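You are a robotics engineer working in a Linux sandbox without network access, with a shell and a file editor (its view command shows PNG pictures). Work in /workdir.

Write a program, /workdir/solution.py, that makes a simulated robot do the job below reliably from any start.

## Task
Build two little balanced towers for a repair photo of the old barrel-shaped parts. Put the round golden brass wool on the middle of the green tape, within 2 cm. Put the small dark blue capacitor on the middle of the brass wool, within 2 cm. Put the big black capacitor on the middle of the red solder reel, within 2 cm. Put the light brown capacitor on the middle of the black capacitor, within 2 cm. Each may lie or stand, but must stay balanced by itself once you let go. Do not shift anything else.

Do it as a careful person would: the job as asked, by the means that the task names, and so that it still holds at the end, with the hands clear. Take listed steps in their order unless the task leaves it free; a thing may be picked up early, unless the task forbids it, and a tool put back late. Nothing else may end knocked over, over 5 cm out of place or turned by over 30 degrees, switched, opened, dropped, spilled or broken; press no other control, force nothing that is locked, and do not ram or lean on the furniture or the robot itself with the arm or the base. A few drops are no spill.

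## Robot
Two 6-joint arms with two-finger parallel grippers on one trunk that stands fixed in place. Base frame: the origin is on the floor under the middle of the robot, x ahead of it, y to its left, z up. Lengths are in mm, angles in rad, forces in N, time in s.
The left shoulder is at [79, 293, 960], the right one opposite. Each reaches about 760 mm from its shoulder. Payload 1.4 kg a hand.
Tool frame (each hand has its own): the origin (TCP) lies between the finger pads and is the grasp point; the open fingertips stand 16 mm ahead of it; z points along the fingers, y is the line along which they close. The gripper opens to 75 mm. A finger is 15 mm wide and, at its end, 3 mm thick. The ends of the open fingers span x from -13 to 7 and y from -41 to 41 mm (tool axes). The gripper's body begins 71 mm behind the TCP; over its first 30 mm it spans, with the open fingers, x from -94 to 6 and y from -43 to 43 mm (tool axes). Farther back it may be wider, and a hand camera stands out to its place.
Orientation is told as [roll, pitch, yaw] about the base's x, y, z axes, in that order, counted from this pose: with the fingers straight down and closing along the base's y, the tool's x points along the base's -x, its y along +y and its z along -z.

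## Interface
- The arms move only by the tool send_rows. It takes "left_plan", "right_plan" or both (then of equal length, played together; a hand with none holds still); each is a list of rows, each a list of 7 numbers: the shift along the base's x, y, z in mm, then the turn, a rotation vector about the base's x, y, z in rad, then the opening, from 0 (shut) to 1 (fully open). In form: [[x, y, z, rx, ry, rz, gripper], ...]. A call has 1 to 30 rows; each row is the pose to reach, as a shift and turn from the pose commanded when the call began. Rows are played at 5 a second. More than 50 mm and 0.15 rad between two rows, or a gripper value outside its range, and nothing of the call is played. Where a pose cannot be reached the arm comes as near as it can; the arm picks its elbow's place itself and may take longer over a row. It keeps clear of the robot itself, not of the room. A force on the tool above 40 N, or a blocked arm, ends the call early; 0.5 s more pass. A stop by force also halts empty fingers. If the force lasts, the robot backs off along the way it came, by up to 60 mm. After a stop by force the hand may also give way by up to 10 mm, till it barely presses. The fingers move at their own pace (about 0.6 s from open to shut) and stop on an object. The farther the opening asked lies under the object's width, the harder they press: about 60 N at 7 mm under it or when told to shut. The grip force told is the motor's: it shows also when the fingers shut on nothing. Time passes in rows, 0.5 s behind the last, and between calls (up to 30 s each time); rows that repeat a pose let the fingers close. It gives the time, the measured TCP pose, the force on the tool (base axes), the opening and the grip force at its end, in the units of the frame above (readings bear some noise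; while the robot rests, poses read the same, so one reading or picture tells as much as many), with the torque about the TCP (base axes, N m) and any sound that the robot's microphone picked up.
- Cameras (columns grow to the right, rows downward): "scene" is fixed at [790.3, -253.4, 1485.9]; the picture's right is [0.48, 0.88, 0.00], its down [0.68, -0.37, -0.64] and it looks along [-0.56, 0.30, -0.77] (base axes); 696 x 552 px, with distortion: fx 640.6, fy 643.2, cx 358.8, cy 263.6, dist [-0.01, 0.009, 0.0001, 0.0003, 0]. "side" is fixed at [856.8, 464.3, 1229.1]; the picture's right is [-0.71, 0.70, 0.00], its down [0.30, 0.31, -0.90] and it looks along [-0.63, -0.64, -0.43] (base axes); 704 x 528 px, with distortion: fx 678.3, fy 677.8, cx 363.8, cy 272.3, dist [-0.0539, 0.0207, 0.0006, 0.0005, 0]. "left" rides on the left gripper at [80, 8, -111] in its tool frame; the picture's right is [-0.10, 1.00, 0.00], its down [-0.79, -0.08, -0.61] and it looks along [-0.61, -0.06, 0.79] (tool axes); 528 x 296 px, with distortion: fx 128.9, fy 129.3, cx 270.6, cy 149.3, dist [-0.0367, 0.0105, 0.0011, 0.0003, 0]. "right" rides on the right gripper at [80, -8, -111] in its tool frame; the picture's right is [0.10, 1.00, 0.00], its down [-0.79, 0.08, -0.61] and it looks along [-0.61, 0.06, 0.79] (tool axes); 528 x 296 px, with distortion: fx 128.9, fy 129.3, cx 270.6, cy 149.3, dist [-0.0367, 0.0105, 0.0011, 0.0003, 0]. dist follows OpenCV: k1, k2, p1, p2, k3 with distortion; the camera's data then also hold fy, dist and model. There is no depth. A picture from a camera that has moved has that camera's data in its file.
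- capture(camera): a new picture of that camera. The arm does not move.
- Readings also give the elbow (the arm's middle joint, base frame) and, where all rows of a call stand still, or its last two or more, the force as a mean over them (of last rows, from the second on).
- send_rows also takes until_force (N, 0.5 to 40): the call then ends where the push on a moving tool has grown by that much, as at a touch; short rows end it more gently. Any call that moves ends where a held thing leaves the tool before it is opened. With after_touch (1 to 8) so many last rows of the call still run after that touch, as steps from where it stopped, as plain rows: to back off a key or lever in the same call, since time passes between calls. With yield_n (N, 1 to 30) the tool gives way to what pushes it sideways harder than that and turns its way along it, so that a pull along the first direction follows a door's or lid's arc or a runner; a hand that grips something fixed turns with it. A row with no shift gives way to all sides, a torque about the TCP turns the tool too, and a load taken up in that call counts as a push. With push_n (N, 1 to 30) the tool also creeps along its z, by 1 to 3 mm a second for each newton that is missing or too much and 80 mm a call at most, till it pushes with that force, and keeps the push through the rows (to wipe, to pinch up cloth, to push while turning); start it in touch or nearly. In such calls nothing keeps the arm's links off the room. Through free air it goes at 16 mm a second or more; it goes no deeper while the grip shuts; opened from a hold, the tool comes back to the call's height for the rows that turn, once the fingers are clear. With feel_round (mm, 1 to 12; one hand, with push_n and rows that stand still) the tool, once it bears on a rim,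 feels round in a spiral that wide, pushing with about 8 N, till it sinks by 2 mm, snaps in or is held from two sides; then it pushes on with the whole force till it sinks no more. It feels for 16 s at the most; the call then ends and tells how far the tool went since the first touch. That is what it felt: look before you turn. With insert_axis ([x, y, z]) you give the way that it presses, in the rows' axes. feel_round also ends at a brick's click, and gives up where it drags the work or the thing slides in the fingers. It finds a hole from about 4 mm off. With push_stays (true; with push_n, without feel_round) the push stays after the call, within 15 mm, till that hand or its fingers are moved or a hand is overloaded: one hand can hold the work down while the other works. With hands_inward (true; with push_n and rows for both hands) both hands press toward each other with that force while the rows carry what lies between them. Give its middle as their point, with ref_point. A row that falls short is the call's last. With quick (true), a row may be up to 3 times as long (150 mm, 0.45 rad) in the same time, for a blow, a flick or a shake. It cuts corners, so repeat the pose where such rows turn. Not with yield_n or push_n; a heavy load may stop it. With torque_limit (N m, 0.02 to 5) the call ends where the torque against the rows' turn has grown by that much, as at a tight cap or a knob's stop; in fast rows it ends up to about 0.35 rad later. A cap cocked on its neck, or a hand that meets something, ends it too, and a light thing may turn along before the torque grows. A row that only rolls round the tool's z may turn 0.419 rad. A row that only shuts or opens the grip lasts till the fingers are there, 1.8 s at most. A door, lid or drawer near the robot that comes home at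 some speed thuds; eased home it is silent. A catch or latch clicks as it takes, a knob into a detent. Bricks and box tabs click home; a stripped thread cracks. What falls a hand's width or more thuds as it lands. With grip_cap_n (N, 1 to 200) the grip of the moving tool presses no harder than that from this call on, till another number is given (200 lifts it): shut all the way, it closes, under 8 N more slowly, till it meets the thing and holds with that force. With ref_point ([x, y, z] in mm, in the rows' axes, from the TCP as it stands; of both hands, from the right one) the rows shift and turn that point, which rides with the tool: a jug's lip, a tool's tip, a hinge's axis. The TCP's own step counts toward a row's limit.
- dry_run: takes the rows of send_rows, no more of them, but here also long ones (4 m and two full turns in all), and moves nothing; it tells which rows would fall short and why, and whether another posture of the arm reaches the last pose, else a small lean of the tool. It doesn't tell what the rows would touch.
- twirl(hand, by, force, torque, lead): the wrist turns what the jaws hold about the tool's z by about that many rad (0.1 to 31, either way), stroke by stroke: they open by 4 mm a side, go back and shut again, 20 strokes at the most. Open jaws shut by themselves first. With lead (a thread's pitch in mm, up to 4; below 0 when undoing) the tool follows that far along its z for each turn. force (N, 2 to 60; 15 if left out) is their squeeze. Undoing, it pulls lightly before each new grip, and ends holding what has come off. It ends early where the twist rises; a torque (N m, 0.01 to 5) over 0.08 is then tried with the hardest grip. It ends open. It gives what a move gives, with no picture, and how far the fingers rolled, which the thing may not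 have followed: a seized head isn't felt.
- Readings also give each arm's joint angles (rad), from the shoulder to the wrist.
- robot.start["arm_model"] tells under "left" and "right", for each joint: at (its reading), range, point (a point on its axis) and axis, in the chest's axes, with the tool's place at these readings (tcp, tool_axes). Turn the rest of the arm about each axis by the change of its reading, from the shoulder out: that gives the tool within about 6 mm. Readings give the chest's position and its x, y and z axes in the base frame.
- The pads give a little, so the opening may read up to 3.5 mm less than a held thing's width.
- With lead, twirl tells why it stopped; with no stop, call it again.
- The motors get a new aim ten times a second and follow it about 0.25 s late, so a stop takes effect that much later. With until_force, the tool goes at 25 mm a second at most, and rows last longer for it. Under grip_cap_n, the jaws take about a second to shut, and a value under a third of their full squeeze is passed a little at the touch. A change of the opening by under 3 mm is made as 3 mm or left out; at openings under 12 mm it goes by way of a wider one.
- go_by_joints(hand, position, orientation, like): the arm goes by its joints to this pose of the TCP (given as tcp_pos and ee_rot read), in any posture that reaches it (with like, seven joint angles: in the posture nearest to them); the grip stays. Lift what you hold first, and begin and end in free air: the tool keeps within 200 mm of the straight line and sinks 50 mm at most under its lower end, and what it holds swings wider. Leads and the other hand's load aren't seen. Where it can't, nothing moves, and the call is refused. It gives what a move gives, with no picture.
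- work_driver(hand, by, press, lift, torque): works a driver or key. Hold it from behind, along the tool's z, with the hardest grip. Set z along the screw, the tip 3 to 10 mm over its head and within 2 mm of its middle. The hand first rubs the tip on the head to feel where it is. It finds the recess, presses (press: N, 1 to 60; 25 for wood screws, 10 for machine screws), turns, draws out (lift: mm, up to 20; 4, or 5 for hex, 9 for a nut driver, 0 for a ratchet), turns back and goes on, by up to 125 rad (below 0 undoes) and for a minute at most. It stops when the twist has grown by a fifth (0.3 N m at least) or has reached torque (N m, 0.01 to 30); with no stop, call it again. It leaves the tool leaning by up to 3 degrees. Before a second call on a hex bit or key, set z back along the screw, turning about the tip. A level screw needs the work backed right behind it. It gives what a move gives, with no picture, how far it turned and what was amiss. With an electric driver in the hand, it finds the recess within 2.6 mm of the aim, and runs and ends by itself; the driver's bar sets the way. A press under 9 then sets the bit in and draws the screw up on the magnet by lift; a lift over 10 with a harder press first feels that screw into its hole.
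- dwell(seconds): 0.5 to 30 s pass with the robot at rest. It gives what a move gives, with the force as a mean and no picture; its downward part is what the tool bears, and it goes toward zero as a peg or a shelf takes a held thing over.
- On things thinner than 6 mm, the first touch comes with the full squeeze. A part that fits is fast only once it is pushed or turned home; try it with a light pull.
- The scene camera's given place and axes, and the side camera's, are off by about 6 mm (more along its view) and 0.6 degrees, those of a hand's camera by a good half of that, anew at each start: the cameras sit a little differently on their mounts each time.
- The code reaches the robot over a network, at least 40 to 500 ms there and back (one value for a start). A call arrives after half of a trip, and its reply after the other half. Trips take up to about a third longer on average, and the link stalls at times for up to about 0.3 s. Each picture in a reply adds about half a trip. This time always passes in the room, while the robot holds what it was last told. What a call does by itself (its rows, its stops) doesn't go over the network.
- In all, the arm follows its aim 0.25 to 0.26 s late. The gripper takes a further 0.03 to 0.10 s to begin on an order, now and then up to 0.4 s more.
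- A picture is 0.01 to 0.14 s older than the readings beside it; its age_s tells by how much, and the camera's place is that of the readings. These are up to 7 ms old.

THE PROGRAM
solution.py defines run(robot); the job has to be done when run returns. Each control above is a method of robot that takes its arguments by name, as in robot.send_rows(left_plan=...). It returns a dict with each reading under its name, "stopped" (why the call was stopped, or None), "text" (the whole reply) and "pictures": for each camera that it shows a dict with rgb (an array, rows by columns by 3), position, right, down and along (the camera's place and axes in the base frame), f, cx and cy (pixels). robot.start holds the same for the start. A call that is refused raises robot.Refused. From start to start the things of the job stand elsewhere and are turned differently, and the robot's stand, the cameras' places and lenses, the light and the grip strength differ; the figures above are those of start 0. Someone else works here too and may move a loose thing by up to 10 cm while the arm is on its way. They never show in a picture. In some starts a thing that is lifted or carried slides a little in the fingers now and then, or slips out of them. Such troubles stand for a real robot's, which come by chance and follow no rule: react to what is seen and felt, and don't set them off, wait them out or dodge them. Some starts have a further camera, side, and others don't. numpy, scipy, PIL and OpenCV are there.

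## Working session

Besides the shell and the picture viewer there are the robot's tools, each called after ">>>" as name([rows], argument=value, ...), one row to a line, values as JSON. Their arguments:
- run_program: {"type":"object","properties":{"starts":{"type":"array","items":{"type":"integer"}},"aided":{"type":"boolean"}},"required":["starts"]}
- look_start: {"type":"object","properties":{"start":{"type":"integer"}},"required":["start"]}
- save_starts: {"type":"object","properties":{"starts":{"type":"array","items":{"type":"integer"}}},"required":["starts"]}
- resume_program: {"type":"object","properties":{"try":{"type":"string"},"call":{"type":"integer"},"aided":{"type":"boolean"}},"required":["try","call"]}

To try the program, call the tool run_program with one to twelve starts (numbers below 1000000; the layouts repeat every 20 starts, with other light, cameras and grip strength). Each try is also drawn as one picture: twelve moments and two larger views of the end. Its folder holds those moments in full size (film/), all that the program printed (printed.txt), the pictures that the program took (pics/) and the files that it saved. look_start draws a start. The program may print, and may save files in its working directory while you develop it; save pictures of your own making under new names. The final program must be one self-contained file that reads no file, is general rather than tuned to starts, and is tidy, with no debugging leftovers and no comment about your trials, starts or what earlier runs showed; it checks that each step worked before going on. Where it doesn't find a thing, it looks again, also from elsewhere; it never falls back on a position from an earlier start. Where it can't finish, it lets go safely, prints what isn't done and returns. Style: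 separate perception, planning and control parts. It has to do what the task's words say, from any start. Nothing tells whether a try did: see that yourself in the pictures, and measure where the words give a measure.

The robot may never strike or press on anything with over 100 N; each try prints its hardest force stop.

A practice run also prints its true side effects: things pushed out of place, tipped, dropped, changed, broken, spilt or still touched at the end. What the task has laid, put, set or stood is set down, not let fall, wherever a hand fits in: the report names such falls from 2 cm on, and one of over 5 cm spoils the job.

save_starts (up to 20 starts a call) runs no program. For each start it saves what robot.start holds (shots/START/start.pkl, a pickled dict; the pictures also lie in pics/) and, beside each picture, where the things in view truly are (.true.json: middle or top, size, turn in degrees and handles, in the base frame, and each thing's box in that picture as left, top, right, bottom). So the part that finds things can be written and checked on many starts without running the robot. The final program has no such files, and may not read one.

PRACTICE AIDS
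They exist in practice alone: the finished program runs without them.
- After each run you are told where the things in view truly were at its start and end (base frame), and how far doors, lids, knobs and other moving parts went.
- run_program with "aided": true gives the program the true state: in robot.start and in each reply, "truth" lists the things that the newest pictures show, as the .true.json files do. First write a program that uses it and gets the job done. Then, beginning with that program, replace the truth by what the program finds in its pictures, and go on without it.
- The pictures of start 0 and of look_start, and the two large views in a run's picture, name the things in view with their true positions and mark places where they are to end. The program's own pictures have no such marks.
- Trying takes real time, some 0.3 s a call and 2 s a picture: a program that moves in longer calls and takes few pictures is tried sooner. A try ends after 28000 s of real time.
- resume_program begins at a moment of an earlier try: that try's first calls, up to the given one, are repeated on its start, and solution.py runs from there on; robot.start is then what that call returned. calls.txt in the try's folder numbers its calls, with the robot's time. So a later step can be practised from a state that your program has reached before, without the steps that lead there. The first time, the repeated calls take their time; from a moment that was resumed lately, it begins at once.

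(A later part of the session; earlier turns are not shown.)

```bash
cd /workdir && cat src/e_*.py
```

```text
from d_world import *
# ======================================================================================
# Planning: which hand, which grasp, which way
# ======================================================================================

LEANS = np.radians(np.arange(-20, 56, 5))
HEADINGS = np.arange(36) * np.pi / 18
SKEWS = np.radians([0, 180, -25, 25, 155, 205])
HOVER, SAFE_GAP, RELAY_COST = 60.0, 20.0, 3.0
TIP_CORNERS, PAD_MIDDLE = np.array([(6.0, 0.0, 16.0), (-10.0, 0.0, 16.0)]), -1.0
BEAM_FRONT, BEAM_TOP = 175.0, 870.0
# Where a thing is to go: onto a support or a place on the bench, at one of some headings with their costs.
Target = namedtuple("Target", "support place headings costs")
Plan = namedtuple("Plan", "cost hand lean heading target")


def grasp(name, centre, heading, lean):
    """Tool poses that hold a thing at this place, with the fingertips just above its foot."""
    kind, axes = KINDS[name], tool_axes(heading, lean)
    height = (1.5 if kind.length else 6.0) + np.max(-axes[..., 2, :] @ TIP_CORNERS.T, -1) - kind.below
    along = (height + PAD_MIDDLE * axes[..., 2, 0]) / -axes[..., 2, 2]
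    return Pose(centre - PAD_MIDDLE * axes[..., 0] - along[..., None] * axes[..., 2], axes)


def opening_for(name):
    return 2 * KINDS[name].radius + (18 if KINDS[name].length else 25)


def barrier(value, least, ample):
    return np.where(value < least, np.inf, 3 * np.clip((ample - value) / (ample - least), 0, None) ** 2)


def tilt_cost(tilt):
    """Cost of setting a thing down at another lean than it was taken at."""
    return np.where(np.abs(tilt) < 0.65, (tilt / 0.07) ** 2, np.inf)


class Planner:
    def __init__(self, world):
        self.world = world
        self.footprint = cv2.convexHull(np.float32([body.pose.p[:2] for body in world.bodies()] or [(0, 0)]))

    def clearance(self, centres, radii, left_out):
        """Least gap between some balls (last axis) and the things or the robot's beam."""
        gaps = [np.hypot(np.maximum(centres[..., 0] - BEAM_FRONT, 0), np.maximum(centres[..., 2] - BEAM_TOP, 0))]
        for name, pose in self.world.bodies(*left_out):
            kind, offset = KINDS[name], centres - pose.p
            half = max(kind.length / 2 - 4, 0)
            offset -= np.clip(offset @ pose.R[:, 2], -half, half)[..., None] * pose.R[:, 2]
            gaps.append(np.hypot(np.maximum(np.linalg.norm(offset[..., :2], axis=-1) - kind.radius, 0),
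                                 np.maximum(offset[..., 2] - kind.above, 0)))
        return (np.min(gaps, 0) - radii).min(-1)

    def strain(self, hand, tool, width, left_out):
        """Cost of tool poses and of hovering behind them: reach, joint ranges and room."""
        arm, cost = self.world.kinematics[hand], 0.0
        for pose in (tool, tool.backed(HOVER / 2), tool.backed(HOVER)):
            angles, spare = arm.solve(pose)
            room = np.minimum(angles - arm.limits[:, 0], arm.limits[:, 1] - angles).min(-1)
            balls = hull(pose, width)
            headroom = (balls[..., 2] - HULL[:, 4])[..., HULL[:, 0] == 0].min(-1) - self.world.level(None)
            gap = np.minimum(self.clearance(balls, HULL[:, 4], left_out), headroom)
            cost = np.maximum(cost, barrier(spare, 8, 45) + barrier(room, 0.1, 0.3) + barrier(gap, -1, 15))
        return cost

    def table(self, hand, name, centre, support, headings, leans):
        """Cost of holding a thing at a place, for each lean (rows) and heading."""
        lean, heading = (grid.ravel() for grid in np.meshgrid(leans, headings, indexing="ij"))
        cost = self.strain(hand, grasp(name, centre, heading, lean), opening_for(name), [name, support])
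        # The arm moves finest sideways, and a thing on a barrel has least room sideways.
        askew = np.sin(heading - self.world.kinematics[hand].azimuth(centre)) ** 2
        cost += ((lean - 0.26) / 0.5) ** 2 + askew * (2.0 if support and KINDS[support].length else 0.3)
        return cost.reshape(len(leans), -1)

    def picks(self, hand, name):
        """Headings at which to take a thing and their costs. The jaws can square a capacitor that lies askew."""
        pose, headings, costs = self.world.poses[name], HEADINGS, 0.0
        if KINDS[name].length:
            headings, costs = yaw_of(pose) + SKEWS, 7 * np.abs(np.sin(SKEWS))
        return headings, costs + self.table(hand, name, pose.p, self.world.supports[name], headings, LEANS)

    def destination(self, name, target):
        """Where a thing's centre is to end, and the heading from which the target's headings count."""
        place, heading = target.place, 0.0
        if target.support:
            pose = self.world.poses[target.support]
            place, heading = pose.p[:2], yaw_of(pose) if KINDS[target.support].length else 0.0
        return np.append(place, self.world.level(target.support) + KINDS[name].below), heading

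    def places(self, hand, name, target, leans=LEANS):
        centre, heading = self.destination(name, target)
        return self.table(hand, name, centre, target.support, heading + target.headings, leans) + target.costs

    def target_on(self, name, support):
        """A capacitor goes along a capacitor; so one that is to bear another is turned to suit that one."""
        if KINDS[support].length:
            turns = np.radians([0, 180]) + np.radians([[0], [-15], [15], [-35], [35], [90]])
            return Target(support, None, turns.ravel(), 10 * np.abs(np.sin(turns.ravel())))
        target = Target(support, None, HEADINGS, np.zeros(len(HEADINGS)))
        rider = next((upper for upper, lower in STEPS if lower == name), None)
        if not (KINDS[name].length and self.world.knows(rider)):
            return target
        centre = self.destination(name, target)[0] + (KINDS[name].above + KINDS[rider].below) * UP
        costs = np.min([self.table(hand, rider, centre, name, HEADINGS, LEANS)
                        + np.minimum(self.picks(hand, rider)[1].min(1, keepdims=True), RELAY_COST)
                        for hand in HANDS], (0, 1))
        return target._replace(costs=np.minimum(np.minimum(costs, np.roll(costs, len(HEADINGS) // 2)), 12))

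    def free_places(self, name):
        """Bare places between where the things first lay, so surely on the bench; the roomiest first."""
        scored = []
        for spot in tiles(WORK_AREA, 25, self.world.level(None)):
            body = resting(name, *spot[:3])
            inside = cv2.pointPolygonTest(self.footprint, spot[:2], True)
            room = float(self.clearance(body.pose.p[None], KINDS[name].radius, [name]))
            if inside > 5 and room > 25 and not self.world.cluttered(body, 30):
                scored.append((min(room, 70) + min(inside, 40), body.pose.p[:2]))
        places = []
        for _, place in sorted(scored, key=lambda item: -item[0]):
            if all(np.linalg.norm(place - other) > 45 for other in places):
                places.append(place)
        return places[:6]

    def direct(self, name, target):
        """The cheapest way to bring a thing to a target in one grasp."""
        plans = []
        for hand in HANDS:
            headings, picks = self.picks(hand, name)
            costs = picks.min(1) + (self.places(hand, name, target).min(1) + tilt_cost(LEANS[:, None] - LEANS)).min(1)
            row = costs.argmin()
            plans.append(Plan(costs[row], hand, LEANS[row], headings[picks[row].argmin()], target))
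        return min(plans, key=lambda plan: plan.cost)

    def plan(self, name, support):
        """The next grasp toward laying a thing on a support (None: aside), perhaps by way of the bench."""
        plans, target = [], self.target_on(name, support) if support else None
        if target:
            plans.append(self.direct(name, target))
            if plans[0].cost < RELAY_COST + target.costs.min():
                return plans[0]
            finals = [self.places(hand, name, target).min(1, keepdims=True) for hand in HANDS]
        for place in self.free_places(name):
            stop = Target(None, place, HEADINGS, np.zeros(len(HEADINGS)))
            if target:
                costs = np.min([self.places(hand, name, stop) + final for hand, final in zip(HANDS, finals)], (0, 1))
                costs = np.minimum(costs, np.roll(costs, len(HEADINGS) // 2) if KINDS[name].length else costs.min())
                stop = stop._replace(costs=costs + RELAY_COST)
            plans.append(self.direct(name, stop))
        return min((plan for plan in plans if np.isfinite(plan.cost)), key=lambda plan: plan.cost, default=None)

    def release(self, target, heading, lean):
        """The tool pose at which the held thing rests on a target."""
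        centre, zero = self.destination(self.world.held, target)
        axes = tool_axes(zero + heading, lean)
        return Pose(centre - axes @ self.world.poses[self.world.held].p, axes)

    def landing(self, target):
        """Cost, heading and lean for setting the held thing down: as level as can be."""
        world = self.world
        leans = np.append(LEANS, world.held_lean)
        costs = self.places(world.holder, world.held, target, leans) + tilt_cost(leans - world.held_lean)[:, None]
        row, column = np.unravel_index(costs.argmin(), costs.shape)
        return costs[row, column], target.headings[column], leans[row]

    def refuge(self):
        """The handiest place on the bench for the held thing."""
        here = self.world.body(self.world.held).pose.p[:2]
        targets = [Target(None, place, HEADINGS, np.linalg.norm(place - here) / 60)
                   for place in self.free_places(self.world.held)]
        return min(targets, key=lambda target: self.landing(target)[0], default=None)

    def route(self, hand, goal, width):
        """Legs of poses that swing round the arm's base to a goal, no higher than is needed to pass clear."""
        world, arm = self.world, self.world.kinematics[hand]

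        def coordinates(pose):
            azimuth, (heading, lean, bank) = arm.azimuth(pose.p), tool_angles(pose.R)
            return [azimuth, np.linalg.norm((pose.p - arm.base)[:2]), pose.p[2], wrap(heading - azimuth), lean, bank]

        def between(first, last):
            azimuth, radius, z, heading, lean, bank = np.linspace(first, last, 120).T
            places = np.column_stack([radius * np.cos(azimuth), radius * np.sin(azimuth), z - arm.base[2]])
            return Pose(arm.base + places, tool_axes(azimuth + heading, lean, bank))

        ends = np.array([coordinates(world.poses[hand]), coordinates(goal)])
        for floor in ends[:, 2].min() + np.arange(0, 150, 12):
            raised = ends.copy()
            raised[:, 2] = np.maximum(raised[:, 2], floor)
            path = between(*raised)
            gaps = self.clearance(hull(path, width), HULL[:, 4], [world.held])
            if world.held and world.holder == hand:
                load = path.p + path.R @ world.poses[world.held].p
                gaps = np.minimum(gaps, self.clearance(load[:, None], KINDS[world.held].radius + 3, [world.held]))
            needed = [gaps[end] - 1 + 0.3 * np.linalg.norm(path.p - path.p[end], axis=1) for end in (0, -1)]
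            if np.all(gaps >= np.minimum(np.minimum(*needed), SAFE_GAP)):
                break
        stops = [ends[0], *raised, ends[1]]
        return [between(first, last) for first, last in zip(stops, stops[1:]) if np.any(first != last)]

    def parks(self, hand, view):
        """Poses beside the bench for an arm, those first that hide least from a fixed camera."""
        arm, outward = self.world.kinematics[hand], 1 if hand == "left" else -1
        points = [spot[:3] for spot in tiles(WORK_AREA, 40, self.world.level(None))]
        pixels = np.clip(view.project(points), 0, view.size - 1).astype(int)
        weights = np.array([1.0 if cv2.pointPolygonTest(self.footprint, point[:2], True) > -40 else 0.1
                            for point in points])
        scored = []
        for azimuth, cost in ((0.6, 0.0), (0.3, 0.1), (0.0, 0.2), (0.95, 0.3)):
            place = arm.base + turn(UP, outward * azimuth) @ [255, 0, self.world.level(None) + 220 - arm.base[2]]
            pose = Pose(place, tool_axes(outward * azimuth, 0.0))
            hidden = view.arm_mask(arm, pose, OPEN_WIDTH)[pixels[:, 1], pixels[:, 0]] > 0
            scored.append((cost + weights @ hidden, pose))
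        return [pose for _, pose in sorted(scored, key=lambda item: item[0])]

    def lookouts(self, names):
        """Hands and poses from which to look over the bench, those near the things' last places first."""
        last = [self.world.poses[name].p for name in names if name in self.world.poses] or [np.zeros(3)]
        found = []
        for (hand, side), x, y in product((("left", 1), ("right", -1)), (400, 530), (70, 240)):
            place = np.array([x, side * y, self.world.level(None) + 115])
            pose = Pose(place, tool_axes(self.world.kinematics[hand].azimuth(place), 0.15 if x < 500 else 0.45))
            found.append((np.linalg.norm(last - place, axis=1).min(), hand, pose))
        return [item[1:] for item in sorted(found, key=lambda item: item[0])]
```

```bash
cd /workdir && cat src/f_*.py
```

```text
from e_plan import *
# ======================================================================================
# Control: moving one arm
# ======================================================================================

GRIP_FORCE, TOUCH_FORCE = 20.0, 2.0
ROW_TURN, ROWS_A_CALL = 0.1, 20
# How far friction lets each joint trail its command.
SLACK = np.array([0.0035, 0.012, 0.0085, 0.006, 0.006, 0.005])


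class Setback(Exception):
    """Something did not go as planned; the job is to look again and plan anew."""


class Arm:
    """Moves a hand by shifts from where it is estimated to be."""

    def __init__(self, robot, world, hand):
        self.robot, self.world, self.hand = robot, world, hand
        self.opening, self.commanded = OPEN_WIDTH, world.readings[hand]
        self.support_force, self.sinking_force = 0.0, 1.5

    @property
    def pose(self):
        return self.world.poses[self.hand]

    @property
    def load(self):
        return self.world.held if self.world.holder == self.hand else None

    def grips(self, name):
        return abs(self.world.widths[self.hand] + 0.5 - 2 * KINDS[name].radius) < 1.5 + 0.2 * KINDS[name].radius

    def send(self, changes, **options):
        """Play rows; true if nothing stopped them."""
        rows = [[*map(float, change), self.opening / OPEN_WIDTH] for change in changes]
        try:
            reply = self.robot.send_rows(**{f"{self.hand}_plan": rows}, **options)
        except self.robot.Refused as refusal:
            raise Setback(f"a move was refused ({refusal})") from None
        self.world.follow(self.hand, reply)
        self.commanded = self.world.readings[self.hand] if reply["stopped"] else self.commanded.nudged(changes[-1])
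        self.support_force = reply[f"{self.hand}_wrist_force"][2]
        if changes[-1][2] < -8 and self.push < TOUCH_FORCE:
            self.sinking_force += 0.3 * self.push
        if self.load and self.opening == 0 and self.world.widths[self.hand] < 1.4 * KINDS[self.load].radius:
            title, self.opening = KINDS[self.load].title, opening_for(self.load)
            self.world.let_go(None)
            raise Setback(f"the {title} slipped out of the fingers")
        return not reply["stopped"]

    def take_up(self, change):
        """What to add to a change of pose so that each joint's slack is taken up the way it is to turn."""
        reading = self.world.readings[self.hand]
        slopes = self.world.kinematics[self.hand].slopes(reading)
        way, lag = np.clip(slopes @ change / 0.003, -1, 1), slopes @ self.commanded.minus(reading)
        extra = np.linalg.lstsq(slopes, way * np.clip(SLACK - np.sign(way) * lag, 0, 3 * SLACK), rcond=1e-6)[0]
        return extra / max(1.0, np.linalg.norm(extra[:3]) / 25, np.linalg.norm(extra[3:]) / ROW_TURN)

    def shift(self, change, rest=0):
        """A short straight move; rows of rest after it give a steadier force reading."""
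        count = min(int(max(np.linalg.norm(change[:3]) / 10, np.linalg.norm(change[3:]) / ROW_TURN)) + 1, ROWS_A_CALL)
        self.send(self.take_up(change) + np.outer(np.minimum(np.arange(count + rest + 1) / count, 1), change))

    def rise(self, height):
        self.shift(np.append(height * UP, np.zeros(3)))

    def follow(self, path):
        """Go along a dense path of poses."""
        pace, poses = 20.0 if self.load else 35.0, [Pose(*pose) for pose in zip(*path)]
        steps = [np.linalg.norm(b.minus(a).reshape(2, 3), axis=1) / (pace, ROW_TURN) for a, b in zip(poses, poses[1:])]
        progress = np.append(0, np.cumsum(np.max(steps, 1)))
        marks = np.linspace(0, progress[-1], int(np.ceil(progress[-1] + 1e-6)) + 1)
        poses = [poses[index] for index in np.searchsorted(progress, marks)]
        for first in range(0, len(poses) - 1, ROWS_A_CALL):
            if not self.send([pose.minus(poses[first]) for pose in poses[first + 1:first + ROWS_A_CALL + 1]]):
                raise Setback(f"the {self.hand} arm was stopped on its way")

    def off(self, goal):
        """How far a goal is: ahead, sideways and up, and by how much it is turned."""
        error = goal.minus(self.pose)
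        return np.append(error[:3] @ turn(UP, tool_angles(goal.R)[0]), np.linalg.norm(error[3:]))

    @property
    def push(self):
        """How hard something bears the tool, beyond what the joints' friction makes of sinking."""
        return self.support_force - self.sinking_force

    def settle(self, goal, tolerance, tries=6):
        """Close in on a goal from above; the joints stick, so it may take several steps."""
        for _ in range(tries):
            error, off = goal.minus(self.pose), self.off(goal)
            if 0 < off[2] < 4 or (off[2] < 0 and self.push > TOUCH_FORCE):
                off[2] = 0
            if np.all(np.abs(off) <= tolerance):
                break
            error[:3] = turn(UP, tool_angles(goal.R)[0]) @ (off * (np.abs(off) > 0.5 * np.array(tolerance)))[:3]
            error[3:] *= off[3] > 0.7 * tolerance[3]
            self.shift(error)

    def lower(self, goal, beyond=6.0):
        """Come down in small steps till something bears the tool lightly (true) or it is that far beyond a goal."""
        for _ in range(16):
            _, sideways, up, _ = self.off(goal)
            if self.push > (TOUCH_FORCE if up > -4 else 1.5 * TOUCH_FORCE):
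                return True
            if up > beyond:
                break
            across = goal.R[:, 1] * sideways * (abs(sideways) > 0.6 and up < -2.5)
            self.shift(np.append(across + min(-2.0, 0.35 * up) * UP, np.zeros(3)), rest=2)
        return False

    def set_fingers(self, opening):
        self.opening = float(min(opening, OPEN_WIDTH))
        self.send(np.zeros((3, 6)), grip_cap_n=GRIP_FORCE)


# ======================================================================================
# Control: the job
# ======================================================================================

TRIES_A_STEP, NEAR_MIDDLE = 7, 14.0
ROUGH, CLOSE, FINE = (4.0, 3.0, 4.0, 0.05), (2.5, 1.5, 2.0, 0.035), (2.5, 0.8, 2.0, 0.035)


class Job:
    def __init__(self, robot):
        self.robot, self.world = robot, World(robot.start)
        self.arms = {hand: Arm(robot, self.world, hand) for hand in HANDS}
        self.fixed_cameras = [camera for camera in ("scene", "side") if camera in robot.start["pictures"]]
        self.planner = self.parks = None
        self.unsettled, self.uncalibrated = set(), list(HANDS)

    def begin(self):
        """Find the things in the first picture and choose where the arms are to wait."""
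        scene = self.world.view("scene", self.robot.start["pictures"]["scene"])
        for name in KINDS:
            self.world.recover(scene, name)
        self.planner = Planner(self.world)
        self.parks = {hand: self.planner.parks(hand, scene) for hand in HANDS}

    def calibrate(self):
        """Put the arms aside and measure how the hand cameras sit."""
        start = self.robot.start
        for hand in list(self.uncalibrated):
            self.travel(hand, self.parks[hand][0])
            shots = [(View(hand, start["pictures"][hand]), start[f"{hand}_gripper_width"]),
                     (self.capture(hand), self.world.widths[hand])]
            self.world.mounts[hand] = fit_mount(hand, shots)
            self.uncalibrated.remove(hand)

    def capture(self, camera):
        return self.world.view(camera, self.robot.capture(camera=camera)["pictures"][camera])

    def travel(self, hand, goal):
        arm = self.arms[hand]
        if np.any(np.abs(arm.off(goal)) > (15, 15, 15, 0.15)):
            for leg in self.planner.route(hand, goal, max(arm.opening, self.world.widths[hand])):
                arm.follow(leg)

    # ---- looking

    def look(self, camera, wanted=(), thorough=()):
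        """Take a picture in, and search it for wanted things that are not where they were."""
        world, view = self.world, self.capture(camera)
        seen = world.observe(view, wanted, thorough)
        seen |= {name for name in KINDS if name in wanted and not world.knows(name) and world.recover(view, name)}
        if camera == "scene" and world.clutter is None and all(map(world.knows, KINDS)):
            world.map_clutter(view)
            self.planner = Planner(world)
        return seen

    def outlooks(self, missing):
        """Cameras to look with, the arms having been put in place for each."""
        for choice in range(2):
            for hand in HANDS:
                self.travel(hand, self.parks[hand][choice])
            yield from self.fixed_cameras
        for hand, pose in self.planner.lookouts(missing):
            other = HANDS[1 - HANDS.index(hand)]
            self.travel(other, self.parks[other][0])
            self.arms[hand].opening = OPEN_WIDTH
            self.travel(hand, pose)
            yield hand

    def survey(self):
        """Check where each thing is; look from elsewhere for those that do not show."""
        missing = set(KINDS)
        for camera in self.outlooks(missing):
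            missing -= self.look(camera, missing, self.unsettled & missing)
            missing |= {name for name in KINDS if not self.world.knows(name)}
            if not missing:
                break
        self.unsettled.clear()
        for hand in HANDS:
            self.travel(hand, self.parks[hand][0])

    def stays(self, name, cameras):
        """Look for a thing till a camera has it; false if it has left its place."""
        place = self.world.poses[name].p
        for camera in cameras:
            self.look(camera, [name])
            if self.world.knows(name):
                return np.linalg.norm(self.world.poses[name].p - place) < 15
        raise Setback(f"the {KINDS[name].title} does not show where it was")

    # ---- handling

    def pick(self, name, plan):
        world, arm, title = self.world, self.arms[plan.hand], KINDS[name].title
        first_yaw = yaw_of(world.poses[name])

        def goal():
            pose = world.poses[name]
            turned = wrap(yaw_of(pose) - first_yaw, np.pi) if KINDS[name].length else 0.0
            return grasp(name, pose.p, plan.heading + turned, plan.lean)

        arm.opening = opening_for(name)
        self.travel(plan.hand, goal().backed(HOVER))
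        if not world.recognises(self.capture(plan.hand), name) or arm.off(goal())[3] > 0.45:
            raise Setback(f"the {title} does not lie as it did")
        for distance, tolerance in ((38, ROUGH), (20, CLOSE)):
            arm.settle(goal().backed(distance), tolerance)
            if not self.stays(name, [plan.hand]):
                raise Setback(f"the {title} has been moved")
        arm.settle(goal().shifted(9 * UP), CLOSE)
        arm.lower(goal(), 6 if KINDS[name].length else -1.5)
        TRACE2(self, arm, goal)
        if np.any(np.abs(arm.off(goal())) > (8, 5, 8, 0.1)):
            raise Setback(f"the fingers do not get round the {title}")
        arm.set_fingers(0)
        self.unsettled.add(name)
        if not arm.grips(name):
            arm.set_fingers(opening_for(name))
            raise Setback(f"the fingers missed the {title}")
        world.take(plan.hand, name)
        TRACE3(self, arm)
        arm.rise(30)

    def bring(self, target):
        """Carry the held thing to just above a target; gives the heading and lean, or None if the target moves."""
        world, arm = self.world, self.arms[self.world.holder]
        cost, heading, lean = self.planner.landing(target)
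        if not np.isfinite(cost):
            raise Setback(f"the {KINDS[world.held].title} cannot be brought to its place")
        for gap in (None, 20):
            goal = self.planner.release(target, heading, lean)
            if gap is None:
                self.travel(arm.hand, goal.backed(36))
            else:
                arm.settle(goal.shifted(gap * UP), CLOSE)
            if not target.support:
                self.look(arm.hand)
            elif not self.stays(world.tower(target.support)[-1], [arm.hand, *self.fixed_cameras]):
                return None
        return heading, lean

    def put(self, target):
        world, arm, name = self.world, self.arms[self.world.holder], self.world.held
        narrow = bool(target.support and KINDS[target.support].length)

        def goal(gap=0.0):
            return self.planner.release(target, *angles).shifted(gap * UP)

        for attempt in range(5):
            angles = self.bring(target)
            if angles:
                arm.settle(goal(11), CLOSE)
                self.look(arm.hand)
                arm.settle(goal(10), FINE if narrow else CLOSE)
                bears = arm.lower(goal())
                self.look(arm.hand)
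                if bears and np.all(np.abs(arm.off(goal())[:3]) < (8, 2.0 + 0.3 * attempt if narrow else 7, 12)):
                    return self.release(arm, target.support)
            arm.rise(25)
        raise Setback(f"the {KINDS[name].title} does not come to rest in its place")

    def release(self, arm, support):
        name = arm.load
        arm.set_fingers(opening_for(name))
        self.world.let_go(support)
        arm.rise(38)
        self.world.observe(self.capture(arm.hand), [name], [name])

    def set_down(self, arm):
        """Lay the held thing on a bare place or, failing that, on whatever is under it."""
        refuge = self.planner.refuge()
        try:
            if refuge:
                return self.put(refuge)
        except Setback as setback:
            print(f"Setback: {setback}.")
        if arm.load:
            height = self.world.body(arm.load).pose.p[2] - self.world.level(None) - KINDS[arm.load].below
            arm.lower(arm.pose.shifted(-height * UP))
            self.release(arm, None)

    def clear_up(self):
        """After a setback: set down what is held, and get the hands up."""
        for arm, _ in product(self.arms.values(), range(2)):
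            try:
                if arm.pose.p[2] < self.world.level(None) + 70:
                    arm.rise(30)
                if arm.load:
                    self.set_down(arm)
            except Setback as setback:
                print(f"Setback: {setback}.")

    def stands(self, name, support):
        world = self.world
        return (world.knows(name) and world.knows(support) and world.supports[name] == support
                and np.linalg.norm((world.poses[name].p - world.poses[support].p)[:2]) < NEAR_MIDDLE)

    def work_on(self, name, support):
        """One grasp toward a step: first of anything that lies in its way, else of the thing itself."""
        world = self.world
        for other in KINDS:
            if other != name and world.knows(other) and world.supports[other] in (name, support):
                name, support = other, None
        plan = self.planner.plan(name, support)
        if plan is None:
            raise Setback(f"no grasp brings the {KINDS[name].title} to its place")
        self.pick(name, plan)
        self.put(plan.target)

    def next_step(self, tries):
        for name, support in STEPS:
            ready = all(self.stands(*step) for step in STEPS if step[0] == support)
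            if (ready and not self.stands(name, support) and tries[name] < TRIES_A_STEP
                    and self.world.knows(name) and self.world.knows(support)):
                return name, support
        return None

    def carry_out(self):
        tries = dict.fromkeys(KINDS, 0)
        for _ in range(TRIES_A_STEP * len(STEPS)):
            try:
                self.calibrate()
                self.survey()
                step = self.next_step(tries)
                if step is None:
                    return
                tries[step[0]] += 1
                self.work_on(*step)
            except (Setback, np.linalg.LinAlgError) as setback:
                print(f"Setback: {setback}.")
                self.clear_up()

    def report(self):
        for name, support in STEPS:
            state = "Done" if self.stands(name, support) else "NOT DONE"
            print(f"{state}: the {KINDS[name].title} on the middle of the {KINDS[support].title}.")


def run(robot):
    job = Job(robot)
    job.begin()
    job.carry_out()
    job.report()
```

```bash
cd /workdir && cat hooks.py x_slip.py; cat summ.sh; ls runs; cat dev.py
```

```text
# ---- development hooks ----
import pickle, time, traceback
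np.set_printoptions(precision=1, suppress=True, linewidth=220)
SH={'tape':'insulating tape','reel':'reel of solder wire','wool':'brass wool','black':'big black capacitor','blue':'dark blue capacitor','brown':'bulged brown capacitor'}
LOG=[]; TRUTH={}; VERB=[]
def V(*a): VERB.append(' '.join(str(x) for x in a))
def P(*a): V(*a); print(*a)
def tc(n):
    t=TRUTH.get(SH[n])
    if not t: return None
    c=np.array(t['centre'],float); y=np.radians(t['yaw']); o={'reel':(-10.5,-7.5),'black':(2,0),'blue':(1.7,0)}.get(n,(0,0))
    return c+turn(UP,y)@[*o,{'tape':.5,'wool':-2.3}.get(n,0)]
class Spy:
    def __init__(s,r):
        s.r=r; s.start=r.start; s.Refused=r.Refused; s.n=0; s.note('start',{},r.start)
    def note(s,k,kw,r):
        for t in r.get('truth') or []: TRUTH[t['name']]=t
        q={a:b for a,b in r.items() if a!='text'}
        if q.get('pictures'): q['pictures']={c:{a:b for a,b in p.items() if a!='rgb'} for c,p in q['pictures'].items()}
        LOG.append((k,kw,q)); return r
    def capture(s,**kw):
        s.n+=1; V('#%d capture'%s.n,kw['camera']); return s.note('capture',kw,s.r.capture(**kw))
    def send_rows(s,**kw):
        s.n+=1; r=s.note('send_rows',kw,s.r.send_rows(**kw)); h='left' if 'left_plan' in kw else 'right'; rows=kw[h+'_plan']
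        V('#%d'%s.n,h[0],len(rows),np.array(rows[-1][:3]),np.degrees(rows[-1][3:6]),'->',np.array(r[h+'_tcp_pos']),'F',r[h+'_wrist_force'],'w',r[h+'_gripper_width'],(r['stopped'] or '')[:60]); return r
def TRACE(w,view,name,res,surprise):
    V('      %-5s sc %.2f sur %4.1f nz %4.1f'%(name,res.score,surprise,res.noise),res.amounts[:3],np.degrees(res.amounts[3:]),'sd',np.sqrt(np.diag(res.covariance))[:3])
def spy(cls,name,before=None,after=None):
    f=getattr(cls,name)
    def g(s,*a,**k):
        if before: before(s,*a,**k)
        r=f(s,*a,**k)
        if after: after(s,r,*a,**k)
        return r
    setattr(cls,name,g)
def rel(w,n,s):
    if tc(n) is None or not s or tc(s) is None: return ''
    h=tool_angles(w.poses[w.holder].R)[0]; R=turn(UP,h); up=KINDS[n].below+KINDS[s].above
    return 'est %s true %s tilt %s'%((w.body(n).pose.p-w.poses[s].p)@R-up*UP,(tc(n)-tc(s))@R-up*UP,TRUTH[SH[n]]['tilt'])
CUR={}; EV=[]; DEPTH=[0]
def record(name):
    f=getattr(World,name)
    def g(w,*a,**k):
        if not DEPTH[0]:
            b=[(x.camera if isinstance(x,View) else None if isinstance(x,dict) else list(x) if isinstance(x,set) else x) for x in a]
            EV.append((name,b,len(LOG)-1,{h:tuple(m) for h,m in w.mounts.items()} if name=='view' else None))
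        DEPTH[0]+=1
        try: return f(w,*a,**k)
        finally: DEPTH[0]-=1
    setattr(World,name,g)
for _n in 'follow take let_go view observe recognises recover map_clutter'.split(): record(_n)
def TRACE3(job,arm): job.capture(arm.hand)
def TRACE2(job,arm,goal): V('   grasp off',arm.off(goal())[:3],'push %.1f'%arm.push)
spy(Planner,'plan',after=lambda s,r,n,sup:V('PLAN',n,sup,r and (r.hand,'cost %.1f lean %.0f head %.0f'%(r.cost,np.degrees(r.lean),np.degrees(wrap(r.heading))),r.target.support or r.target.place),'call',len(LOG)))
spy(Job,'put',before=lambda s,t:CUR.update(n=s.world.held,s=t.support),after=lambda s,r,t:(V('   laid',CUR['n'],rel(s.world,CUR['n'],CUR['s']),'roll %.0f'%np.degrees(roll_of(s.world.poses[CUR['n']])),'known',s.world.knows(CUR['n'])),CUR.clear()))
def looked(s,r,cam,*a):
    w=s.world; V('   seen',sorted(r),*(['err',w.poses[cam].minus(w.readings[cam])*[1,1,1,57,57,57]] if cam in HANDS else []),*(['held',w.poses[w.held].p] if w.held else []),rel(w,CUR['n'],CUR['s']) if CUR and w.held else '')
spy(Job,'look',after=lambda s,r,*a,**k:looked(s,r,*a))
spy(World,'let_go',before=lambda w,sup:(V if sup else P)('   let go',w.held,rel(w,w.held,sup),'held',w.poses[w.held].p,'call',len(LOG)))
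spy(World,'recover',after=lambda w,r,v,n:(V if len(LOG)==1 and r else P)('   recover',n,v.camera,r,*([w.poses[n].p,w.supports[n],'roll %.0f'%np.degrees(roll_of(w.poses[n])),'true',tc(n)] if r else [])))
def _sh(s,r,change,**k):
    d=s.world.readings[s.hand].minus(s._b); V('      asked',change[:3],'miss',(d-change)[:3]@turn(UP,tool_angles(s.pose.R)[0]),'deg',np.degrees(d-change)[3:],'push %.1f'%s.push)
spy(Arm,'shift',before=lambda s,*a,**k:setattr(s,'_b',s.world.readings[s.hand]),after=_sh)
spy(Job,'survey',after=lambda s,r:V('SURVEY',{n:(str(s.world.poses[n].p-tc(n)) if tc(n) is not None else '') for n in KINDS if s.world.knows(n)},'bench %.1f'%s.world.level(None)))
_search=search
def search(*a,**k):
    r=_search(*a,**k); V('   search',a[1],[(round(float(f.quality),2),str(f.body.pose.p),f.support) for f in r[:4]]); return r
_run=run
_print=print
def print(*a,**k):
    if a and str(a[0]).startswith(('Setback','NOT DONE')): V(*a)
    if not (a and str(a[0]).startswith('Done')): _print(*a,**k)
def run(robot):
    t0=time.process_time()
    try: _run(Spy(robot))
    except Exception: traceback.print_exc(file=__import__('sys').stdout)
    V('cpu %.0f'%(time.process_time()-t0))
    if not globals().get('REPLAY'): pickle.dump((LOG,EV),open('log.pkl','wb'))
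    open(globals().get('REPLAY') or 'verb.txt','w').write('\n'.join(VERB))

# fault injection: every thing slips once while carried
SLIPPED=set(); INJ={}
_send=Spy.send_rows
def _slip_send(s,**kw):
    h='left' if 'left_plan' in kw else 'right'; rows=kw[h+'_plan']; n=INJ.get('load')
    if n and n not in SLIPPED and len(rows)>=3 and np.hypot(*rows[-1][:2])>25:
        SLIPPED.add(n); rng=np.random.default_rng(int(abs(s.start['left_tcp_pos'][0])*10)+len(SLIPPED))
        k=int(rng.integers(2,len(rows)+1)); rows=[list(r) for r in rows[:k]]
        for r in rows[max(k-3,0):]: r[6]=min(1,(2*KINDS[n].radius+8)/75)
        s.r.send_rows(**{h+'_plan':rows})
        r=dict(_send(s,**{h+'_plan':[[0]*7]*3})); r['stopped']='slip'; P('INJECT slip',n,np.array(r[h+'_tcp_pos']),'call',len(LOG)); return r
    return _send(s,**kw)
Spy.send_rows=_slip_send
spy(Arm,'follow',before=lambda s,p:INJ.update(load=s.load),after=lambda s,r,p:INJ.clear())
spy(Job,'clear_up',before=lambda s:INJ.clear())
spy(Job,'survey',after=lambda s,r:P('  after survey',{n:(s.world.supports.get(n),s.world.knows(n),str(tc(n)),TRUTH[SH[n]]['tilt'],'err %.0f'%np.linalg.norm(s.world.poses[n].p-tc(n))) for n in KINDS if n in s.world.poses and tc(n) is not None and (not s.world.knows(n) or np.linalg.norm(s.world.poses[n].p-tc(n))>14)}) if not all(map(s.world.knows,KINDS)) or any(tc(n) is not None and np.linalg.norm(s.world.poses[n].p-tc(n))>16 for n in KINDS) else 0)
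#!/bin/bash
for d in runs/$1_*; do echo "== $d"; grep -E "^(PLAN|Setback|NOT DONE|cpu|   let go|   laid|   recover)" $d/verb.txt | grep -v "${2:-XXXX}" | tail -n +7 | cut -c1-150; done
002_start0
003_start0
004_start13
004_start6
007_start1
008_start1
009_start1
010_start1
011_start1
011_start2
011_start3
012_start0
012_start2
012_start4
012_start5
012_start6
012_start7
012_start8
012_start9
013_start10
013_start11
013_start12
013_start13
014_start14
014_start15
014_start16
014_start17
014_start18
014_start19
014_start2
015_start20
015_start21
015_start23
015_start24
import sys; sys.path.insert(0,'src')
import pickle,json,glob,numpy as np,cv2
np.set_printoptions(precision=2,suppress=True,linewidth=200)
SH={'tape':'insulating tape','reel':'reel of solder wire','wool':'brass wool','black':'big black capacitor','blue':'dark blue capacitor','brown':'bulged brown capacitor'}
def load(i):
    s=pickle.load(open(f'shots/{i}/start.pkl','rb')); T={}
    for f in glob.glob(f'shots/{i}/pics/*.true.json'):
        for t in json.load(open(f))['things']: T[t['name']]=t
    return s,T
def tpose(T,n):
    t=T[SH[n]]; c=np.array(t['centre'],float); y=np.radians(t['yaw']); cs,sn=np.cos(y),np.sin(y)
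    off={'reel':(-10.5,-7.5),'black':(2,0),'blue':(1.7,0),'brown':(0,0)}.get(n,(0,0))
    c[:2]+=[cs*off[0]-sn*off[1],sn*off[0]+cs*off[1]]
    c[2]+={'tape':.5,'wool':-2.3}.get(n,0)
    return c,y
def sheet(ims,path,cols=4,w=480):
    ims=[cv2.resize(np.clip(i,0,255).astype(np.uint8),(w,w//3),interpolation=cv2.INTER_NEAREST) for i in ims]
    while len(ims)%cols: ims.append(ims[0]*0)
    cv2.imwrite(path,np.vstack([np.hstack(ims[i:i+cols]) for i in range(0,len(ims),cols)])[...,::-1])
def truebody(T,n):
    from a_head import Pose,lying,KINDS
    from b_see import Body
    c,y=tpose(T,n)
    if T[SH[n]]['foot_top_z'][0]==780: c[2]=780+KINDS[n].below
    return Body(n,Pose(c,lying(y) if KINDS[n].length else np.eye(3)))
def picfiles(run):
    import os
    fs=sorted([f for f in glob.glob(f'{run}/pics/*.png') if not os.path.basename(f).startswith('000')],key=lambda f:int(os.path.basename(f).split('_')[0]))
    cs=[int(l.split()[0]) for l in open(f'{run}/calls.txt') if 'capture' in l]
    assert len(fs)==len(cs),(len(fs),len(cs))
    return dict(zip(cs,fs))
```

```bash
cd /workdir && cat t_low2.py; cat rp.py; grep -n "" runs/014_start14/verb.txt | sed -n 20,75p | cut -c1-170
```

```text
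from t_j import *
import re
np.set_printoptions(precision=1,suppress=True,formatter={'float':'{:5.1f}'.format})
SLACK = np.array([0.0035, 0.012, 0.0085, 0.006, 0.006, 0.005])
rows=[]
for d in sorted(sum([glob.glob('runs/%s_*'%a) for a in sys.argv[1:]],[])):
    R=Run(d); S={s['i']:s for s in series(d)}; asked={}; grasps=[]
    for l in open(d+'/verb.txt'):
        m=re.match(r'#(\d+) ',l)
        if m: i=int(m[1])
        m=re.match(r' +asked \[(.*?)\] miss \[(.*?)\] deg \[(.*?)\] push (.*)',l)
        if m: asked[i]=[float(x) for g in m.groups() for x in g.split()]
    held=None; H={}
    for e in R.EV:
        if e[0]=='take': held=e[1][1]; H[e[2]]=held
        if e[0]=='let_go' and e[1][0]: H[e[2]]=None; H[-e[2]]=e[1][0]
    held=None; out=[]
    for i in sorted(S):
        if i in H: held=H[i]
        s=S[i]
        if i not in asked or asked[i][2]>-1.9: continue
        sl=s['K'].slopes(s['read']); sag=-np.linalg.solve(sl,SLACK*np.clip(-sl[:,2]*3/0.003,-1,1))[2]
        r=np.linalg.norm((s['read'].p-s['K'].base)[:2])
        if held:
            sup=dict(STEPS)[held]; gap=(tc(R.T[i],held)-tc(R.T[i],sup))[2]-KINDS[held].below-KINDS[sup].above
        else: gap=s['read'].p[2]-805
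        slow=np.allclose(R.L[i][1][s['h']+'_plan'][-1],R.L[i][1][s['h']+'_plan'][-2])
        rows.append((gap,(s['read'].p-s['cmd'].p)[2],sag,r,s['F'][2],slow,bool(held),asked[i][2],int(d.split('start')[1])+100*(s['h']=='left')))
A=np.array(rows); free=A[:,0]>1.4
for nm,m in (('slow free',free&(A[:,5]>0)),('fast free',free&(A[:,5]==0)&(A[:,7]<-6)),('fast small',free&(A[:,5]==0)&(A[:,7]>=-6))):
    B=A[m]; print(nm,len(B),'lag',np.percentile(B[:,1],[0,10,50,90,100]),'sag',np.percentile(B[:,2],[0,50,100]),'res',np.percentile(B[:,1]-B[:,2],[0,10,50,90,100]),'F',np.percentile(B[:,4],[0,10,50,90,100]))
    print('    corr',np.corrcoef(B[:,1]-B[:,2],B[:,4])[0,1],'lag vs r',np.polyfit(B[:,3]/100,B[:,1],1),'sum',np.percentile(B[:,1]-B[:,2]+B[:,4],[0,10,50,90,100]))
B=A[(A[:,0]<.6)&(A[:,6]>0)]; print(np.polyfit(B[:,1]-B[:,2],B[:,4],1))
for k in np.unique(A[:,8]):
    B=A[free&(A[:,8]==k)]; print(int(k),'%.1f/%.1f'%(np.median(B[:,1]-B[:,2]),np.max(B[:,1]-B[:,2])),end='  ')
import sys,glob,pickle,json; sys.path.insert(0,'src')
from dev import SH,picfiles
import d_world
from d_world import *
np.set_printoptions(precision=1,suppress=True,linewidth=200)
def tc(T,n):
    t=T.get(SH[n])
    if not t: return None
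    c=np.array(t['centre'],float); y=np.radians(t['yaw']); o={'reel':(-10.5,-7.5),'black':(2,0),'blue':(1.7,0)}.get(n,(0,0))
    return c+turn(UP,y)@[*o,{'tape':.5,'wool':-2.3}.get(n,0)]
class Run:
    def __init__(s,d):
        s.d=d; s.L,s.EV=pickle.load(open(d+'/log.pkl','rb')); s.PF=picfiles(d); s.T=[]; T={}
        for k,kw,r in s.L:
            T=dict(T); T.update({t['name']:t for t in r.get('truth') or []}); s.T.append(T)
    def pic(s,i,cam):
        f=s.PF[i] if i else f'{s.d}/pics/000_{cam}.png'
        return dict(s.L[i][2]['pictures'][cam],rgb=cv2.imread(f)[...,::-1].copy())
    def play(s,before=None,after=None):
        w=None; v=None
        for e in s.EV:
            name,a,i,m=e
            if w is None: w=World(s.L[0][2])
            if before and before(s,w,v,e): continue
            r=None
            if name=='follow':
                if i: w.follow(a[0],s.L[i][2])
            elif name=='view': w.mounts={h:Pose(*p) for h,p in m.items()}; v=w.view(a[0],s.pic(i,a[0]))
            elif name in('observe','recognises','recover','map_clutter'): r=getattr(w,name)(v,*a[1:])
            elif hasattr(w,name): getattr(w,name)(*a)
            if after: after(s,w,v,e,r)
20:#2 capture left
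21:#3 r 13 [   0.8 -395.4   34. ] [ -0.    0.4 -34.4] -> [ 271.5 -445.3  997.7] F [0.3, 2.3, -1.4] w 75.0 
22:#4 capture right
23:#5 capture scene
24:      tape  sc 0.86 sur  0.0 nz 11.1 [ 0.   0.  -2.2] [0.5 0.5] sd [0.  0.  0.6]
25:      reel  sc 0.68 sur  0.1 nz 22.9 [-0.   0.   3.1] [-0.6 -0.3] sd [0.1 0.1 1.5]
26:      wool  sc 0.60 sur  0.1 nz 30.0 [ 0.1 -0.1 15.8] [-0.7 -3.7] sd [ 0.3  0.5 11.7]
27:      brown sc 0.92 sur  1.5 nz 10.6 [ 0.1 -0.   9.3] [0.1 3.4 7.5] sd [0.1 0.1 3.4]
28:      black sc 0.86 sur  0.2 nz 11.9 [-0.3  0.1 -4.3] [-1.4  0.2  1.1] sd [0.2 0.2 4.2]
29:      blue  sc 0.93 sur  0.1 nz 10.1 [ 0.  0. -2.] [-0.7 -1.6 -1.5] sd [0.1 0.2 2.3]
30:   seen ['black', 'blue', 'brown', 'reel', 'tape', 'wool'] 
31:SURVEY {'tape': '[-0.5  0.4 -0.7]', 'reel': '[-0.8  1.3 -0.7]', 'wool': '[-0.1  0.5 -0.4]', 'brown': '[-1.5  1.  -0.7]', 'black': '[ 2.4  0.9 -0.7]', 'blue': '[ 1.1  0
32:PLAN wool tape ('right', 'cost 0.3 lean 25 head 40', 'tape') call 6
33:#6 r 18 [ 154.2  506.4 -141. ] [  1.2 -26.7  73.1] -> [423.9  61.5 862.7] F [-3.5, -4.0, 0.0] w 71.0 
34:#7 capture right
35:      tape  sc 0.90 sur  1.6 nz  9.6 [ 9.5  3.7 -3.5] [ 2.8 -0.7] sd [0.  0.  0.3]
36:      reel  sc 0.83 sur  0.9 nz 11.3 [-2.2  3.7 -4.8] [ 1.7 -2. ] sd [0.2 0.2 1.6]
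37:      wool  sc 0.53 sur  0.7 nz 17.0 [ 0.8  0.4 13.7] [-5.   6.4] sd [0.5 0.4 5.8]
38:      wool  sc 0.56 sur  0.6 nz 17.3 [ 0.9  0.4 13.8] [-5.2  5.2] sd [0.5 0.4 5.5]
39:      brown sc 0.83 sur  0.3 nz  9.6 [0.3 0.3 2.4] [-1.4  1.2 -2. ] sd [0.1 0.1 1. ]
40:      black sc 0.79 sur  2.9 nz 10.2 [  3.3   1.3 -13.4] [-3.5 -1.4 -1.9] sd [0.3 0.3 3. ]
41:      blue  sc 0.99 sur  0.9 nz  6.8 [ 0.4 -0.3 -2.5] [-1.3 -3.  -1.4] sd [0.1 0.1 1.2]
42:   seen ['black', 'blue', 'brown', 'reel', 'tape', 'wool'] err [-0.4 -2.2 -1.8 -2.8  0.6 -0.2] 
43:#8 r 4 [  4.2  10.2 -24.2] [2.7 0.3 0.2] -> [430.2  72.4 842.3] F [-1.6, -1.3, 1.0] w 71.0 
44:      asked [  7.   12.  -20.1] miss [-1.3 -0.3 -0.3] deg [ 0.  -0.   0.1] push -0.0
45:#9 capture right
46:      tape  sc 0.89 sur  1.1 nz 10.1 [-0.4  0.9 -0.8] [ 0.3 -0.4] sd [0.  0.  0.2]
47:      wool  sc 0.51 sur  1.2 nz 19.1 [-0.5  0.9 17.6] [-1.9  1.3] sd [0.5 0.4 4.8]
48:      brown sc 0.78 sur  1.6 nz 11.9 [0.3 0.7 4.3] [-0.9  0.8 -3.5] sd [0.1 0.1 0.9]
49:      black sc 0.75 sur  3.6 nz 13.7 [ 1.   1.2 -3.7] [-1.8  0.2  7.7] sd [0.2 0.3 2.5]
50:      blue  sc 0.98 sur  0.3 nz  7.9 [-0.2 -0.1 -2. ] [-0.5 -2.  -0.6] sd [0.1 0.1 0.7]
51:   seen ['black', 'blue', 'brown', 'tape', 'wool'] err [-0.4 -2.4 -2.6 -3.   0.4 -0.4] 
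52:#10 r 3 [  9.2   6.6 -13.1] [ 0.3 -0.5  0.2] -> [435.5  77.1 823.5] F [-5.8, -5.4, 0.4] w 71.0 
53:      asked [  6.6   5.6 -14.3] miss [-1.6  0.2 -4.5] deg [-0.4  0.5 -0. ] push -0.4
54:#11 r 2 [-1.  -1.3  3.4] [-0.6  0.6  0. ] -> [436.8  78.7 828.7] F [-6.0, -4.6, -1.0] w 71.0 
55:      asked [1.2 1.  4.5] miss [0.5 0.4 0.7] deg [0.1 0.1 0.1] push -1.8
56:#12 capture right
57:      tape  sc 0.88 sur  0.8 nz  9.9 [-0.5 -0.6  0.7] [-0.  -0.5] sd [0.  0.  0.2]
58:      wool  sc 0.53 sur  0.7 nz 18.3 [-0.4 -0.3 13. ] [-4.6  3.6] sd [0.5 0.4 4.1]
59:      brown sc 0.79 sur  1.4 nz  8.0 [-0.4 -0.5  3.3] [-2.   2.5 -2.9] sd [0.1 0.1 0.5]
60:      black sc 0.61 sur  2.1 nz 15.1 [ 0.2  0.  -1.9] [-3.2 -0.3  9.1] sd [0.2 0.2 2.3]
61:      blue  sc 0.98 sur  0.4 nz  9.3 [-0.3  0.   1.1] [-0.  -1.4 -0.3] sd [0.1 0.1 0.6]
62:   seen ['black', 'blue', 'brown', 'tape', 'wool'] err [-0.5 -1.5 -2.3 -3.   0.4 -0.5] 
63:#13 r 3 [ 9.3  5.3 -9.5] [ 0.4 -0.4  0.3] -> [445.2  84.8 819.4] F [-2.9, -2.3, 1.5] w 71.0 
64:      asked [  6.9   3.7 -10.3] miss [2.7 0.9 1. ] deg [ 0.3 -0.4 -0.1] push 0.5
65:#14 r 2 [-0.8 -1.8  7.2] [ 0.6 -0.6  0. ] -> [442.3  80.1 813.2] F [3.9, 5.1, -1.0] w 71.0 
66:      asked [-1.5 -2.4 -1. ] miss [-2.6 -0.8 -5.2] deg [-0.6  0.6  0.4] push -2.0
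67:#15 r 2 [-2.2  0.7 -8.1] [-1.4  1.3  0. ] -> [444.6  83.  821.2] F [-3.8, -4.5, 0.4] w 71.0 
68:      asked [1.4 2.3 5.2] miss [ 1.1 -0.1  2.8] deg [ 0.3 -0.3 -0.1] push -0.4
69:#16 r 2 [-1.4 -1.4 -7.4] [-0.1  0.1 -0. ] -> [443.5  81.6 815.2] F [0.2, 0.7, 0.9] w 71.0 
70:      asked [ 0.   0.  -2.8] miss [-1.7 -0.4 -3.2] deg [-0.2  0.3  0. ] push 0.1
71:#17 r 4 [-1.1 -1.1 -4. ] [-0.2  0.2 -0. ] -> [441.9  80.7 810. ] F [-1.9, -1.6, 1.9] w 71.0 
72:      asked [-0.  0. -2.] miss [-1.8  0.3 -3.2] deg [-0.3  0.3  0.1] push 1.1
73:   grasp off [ 2.5  0.1 -0.6] push 1.1
74:#18 r 3 [0. 0. 0.] [0. 0. 0.] -> [441.   80.2 807.5] F [-2.8, -2.3, 1.5] w 46.2 
75:#19 capture right
```

```bash
cd /workdir && cat t_j.py && export OMP_NUM_THREADS=1 && python3 t_low2.py 013 014 2>&1 | tail -12
```

```text
import sys,glob,pickle; sys.path.insert(0,'src')
from rp import *
def series(d):
    L,EV=pickle.load(open(d+'/log.pkl','rb')); w=World(L[0][2]); cmd=dict(w.readings); out=[]
    prev={h:(w.kinematics[h].solve(cmd[h])[0],)*2 for h in HANDS}
    for i,(k,kw,r) in enumerate(L):
        if k!='send_rows': continue
        h='left' if 'left_plan' in kw else 'right'; rows=np.array(kw[h+'_plan']); w.follow(h,r); K=w.kinematics[h]
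        cmd[h]=w.readings[h] if r['stopped'] else cmd[h].nudged(rows[-1,:6])
        qc=K.solve(cmd[h])[0]; q=K.solve(w.readings[h])[0]
        out.append(dict(i=i,h=h,n=len(rows),dc=(qc-prev[h][0])*1e3,dq=(q-prev[h][1])*1e3,lag=(qc-q)*1e3,q=q,F=np.array(r[h+'_wrist_force']),T=np.array(r[h+'_wrist_torque']),read=w.readings[h],cmd=cmd[h],K=K,stopped=r['stopped'],qr=np.array(r[h+'_joint angles'])[[0,1,3,4,5,6]],row=rows[-1]))
        prev[h]=qc,q
    return out
if __name__=='__main__':
    np.set_printoptions(precision=0,formatter={'float':'{:5.0f}'.format})
    for s in series(sys.argv[1]):
        if int(sys.argv[2])<=s['i']<=int(sys.argv[3]):
            J=np.linalg.pinv(s['K'].slopes(s['read'])); tau=-(J[:3].T@s['F']/1e3+J[3:].T@s['T'])
            print(s['i'],s['h'][0],s['n'],'dc',s['dc'][:5],'dq',s['dq'][:5],'lag',s['lag'][:5],'tau*10',tau[:5]*10)
slow free 57 lag [  2.4   4.3   6.7   9.2  14.4] sag [  4.1   7.8   9.5] res [ -5.0  -2.5  -1.0   1.1   4.9] F [ -0.1   0.8   1.6   2.3   4.2]
    corr 0.5554065381553188 lag vs r [  1.8  -2.2] sum [ -4.6  -1.6   0.5   3.0   9.1]
fast free 206 lag [ -8.8   1.3   4.0   7.4   9.9] sag [  2.3   7.2   9.6] res [-16.2  -5.5  -3.3  -0.1   3.1] F [ -2.2  -0.2   0.9   2.0   3.1]
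    corr 0.3427397653531142 lag vs r [  1.2  -1.4] sum [-15.9  -5.5  -2.7   1.4   5.3]
fast small 13 lag [-10.0  -7.5   4.4   7.1   8.2] sag [  5.1   7.2   9.5] res [-16.3 -14.9  -3.6   0.6   2.1] F [ -1.6  -1.1   0.7   1.2   1.4]
    corr 0.45793843161958203 lag vs r [  1.0  -4.0] sum [-17.1 -15.0  -2.6   1.6   3.4]
[  0.2   2.2]
2 -1.8/4.9  10 -3.5/2.4  11 -2.6/-0.0  12 -1.5/0.6  13 -3.9/-0.6  14 -1.4/-0.1  15 -1.7/2.4  16 -2.6/0.5  17 -4.0/-0.5  18 -3.1/-0.5  19 -4.1/2.1  102 -4.7/-0.7  111 -0.8/1.8  112 -1.4/0.1  113 -2.8/1.5  114 -1.7/1.0  115 -0.9/3.1  116 -2.1/-0.3  117 -1.1/2.9  118 -2.5/0.3  119 -1.6/1.3  
```

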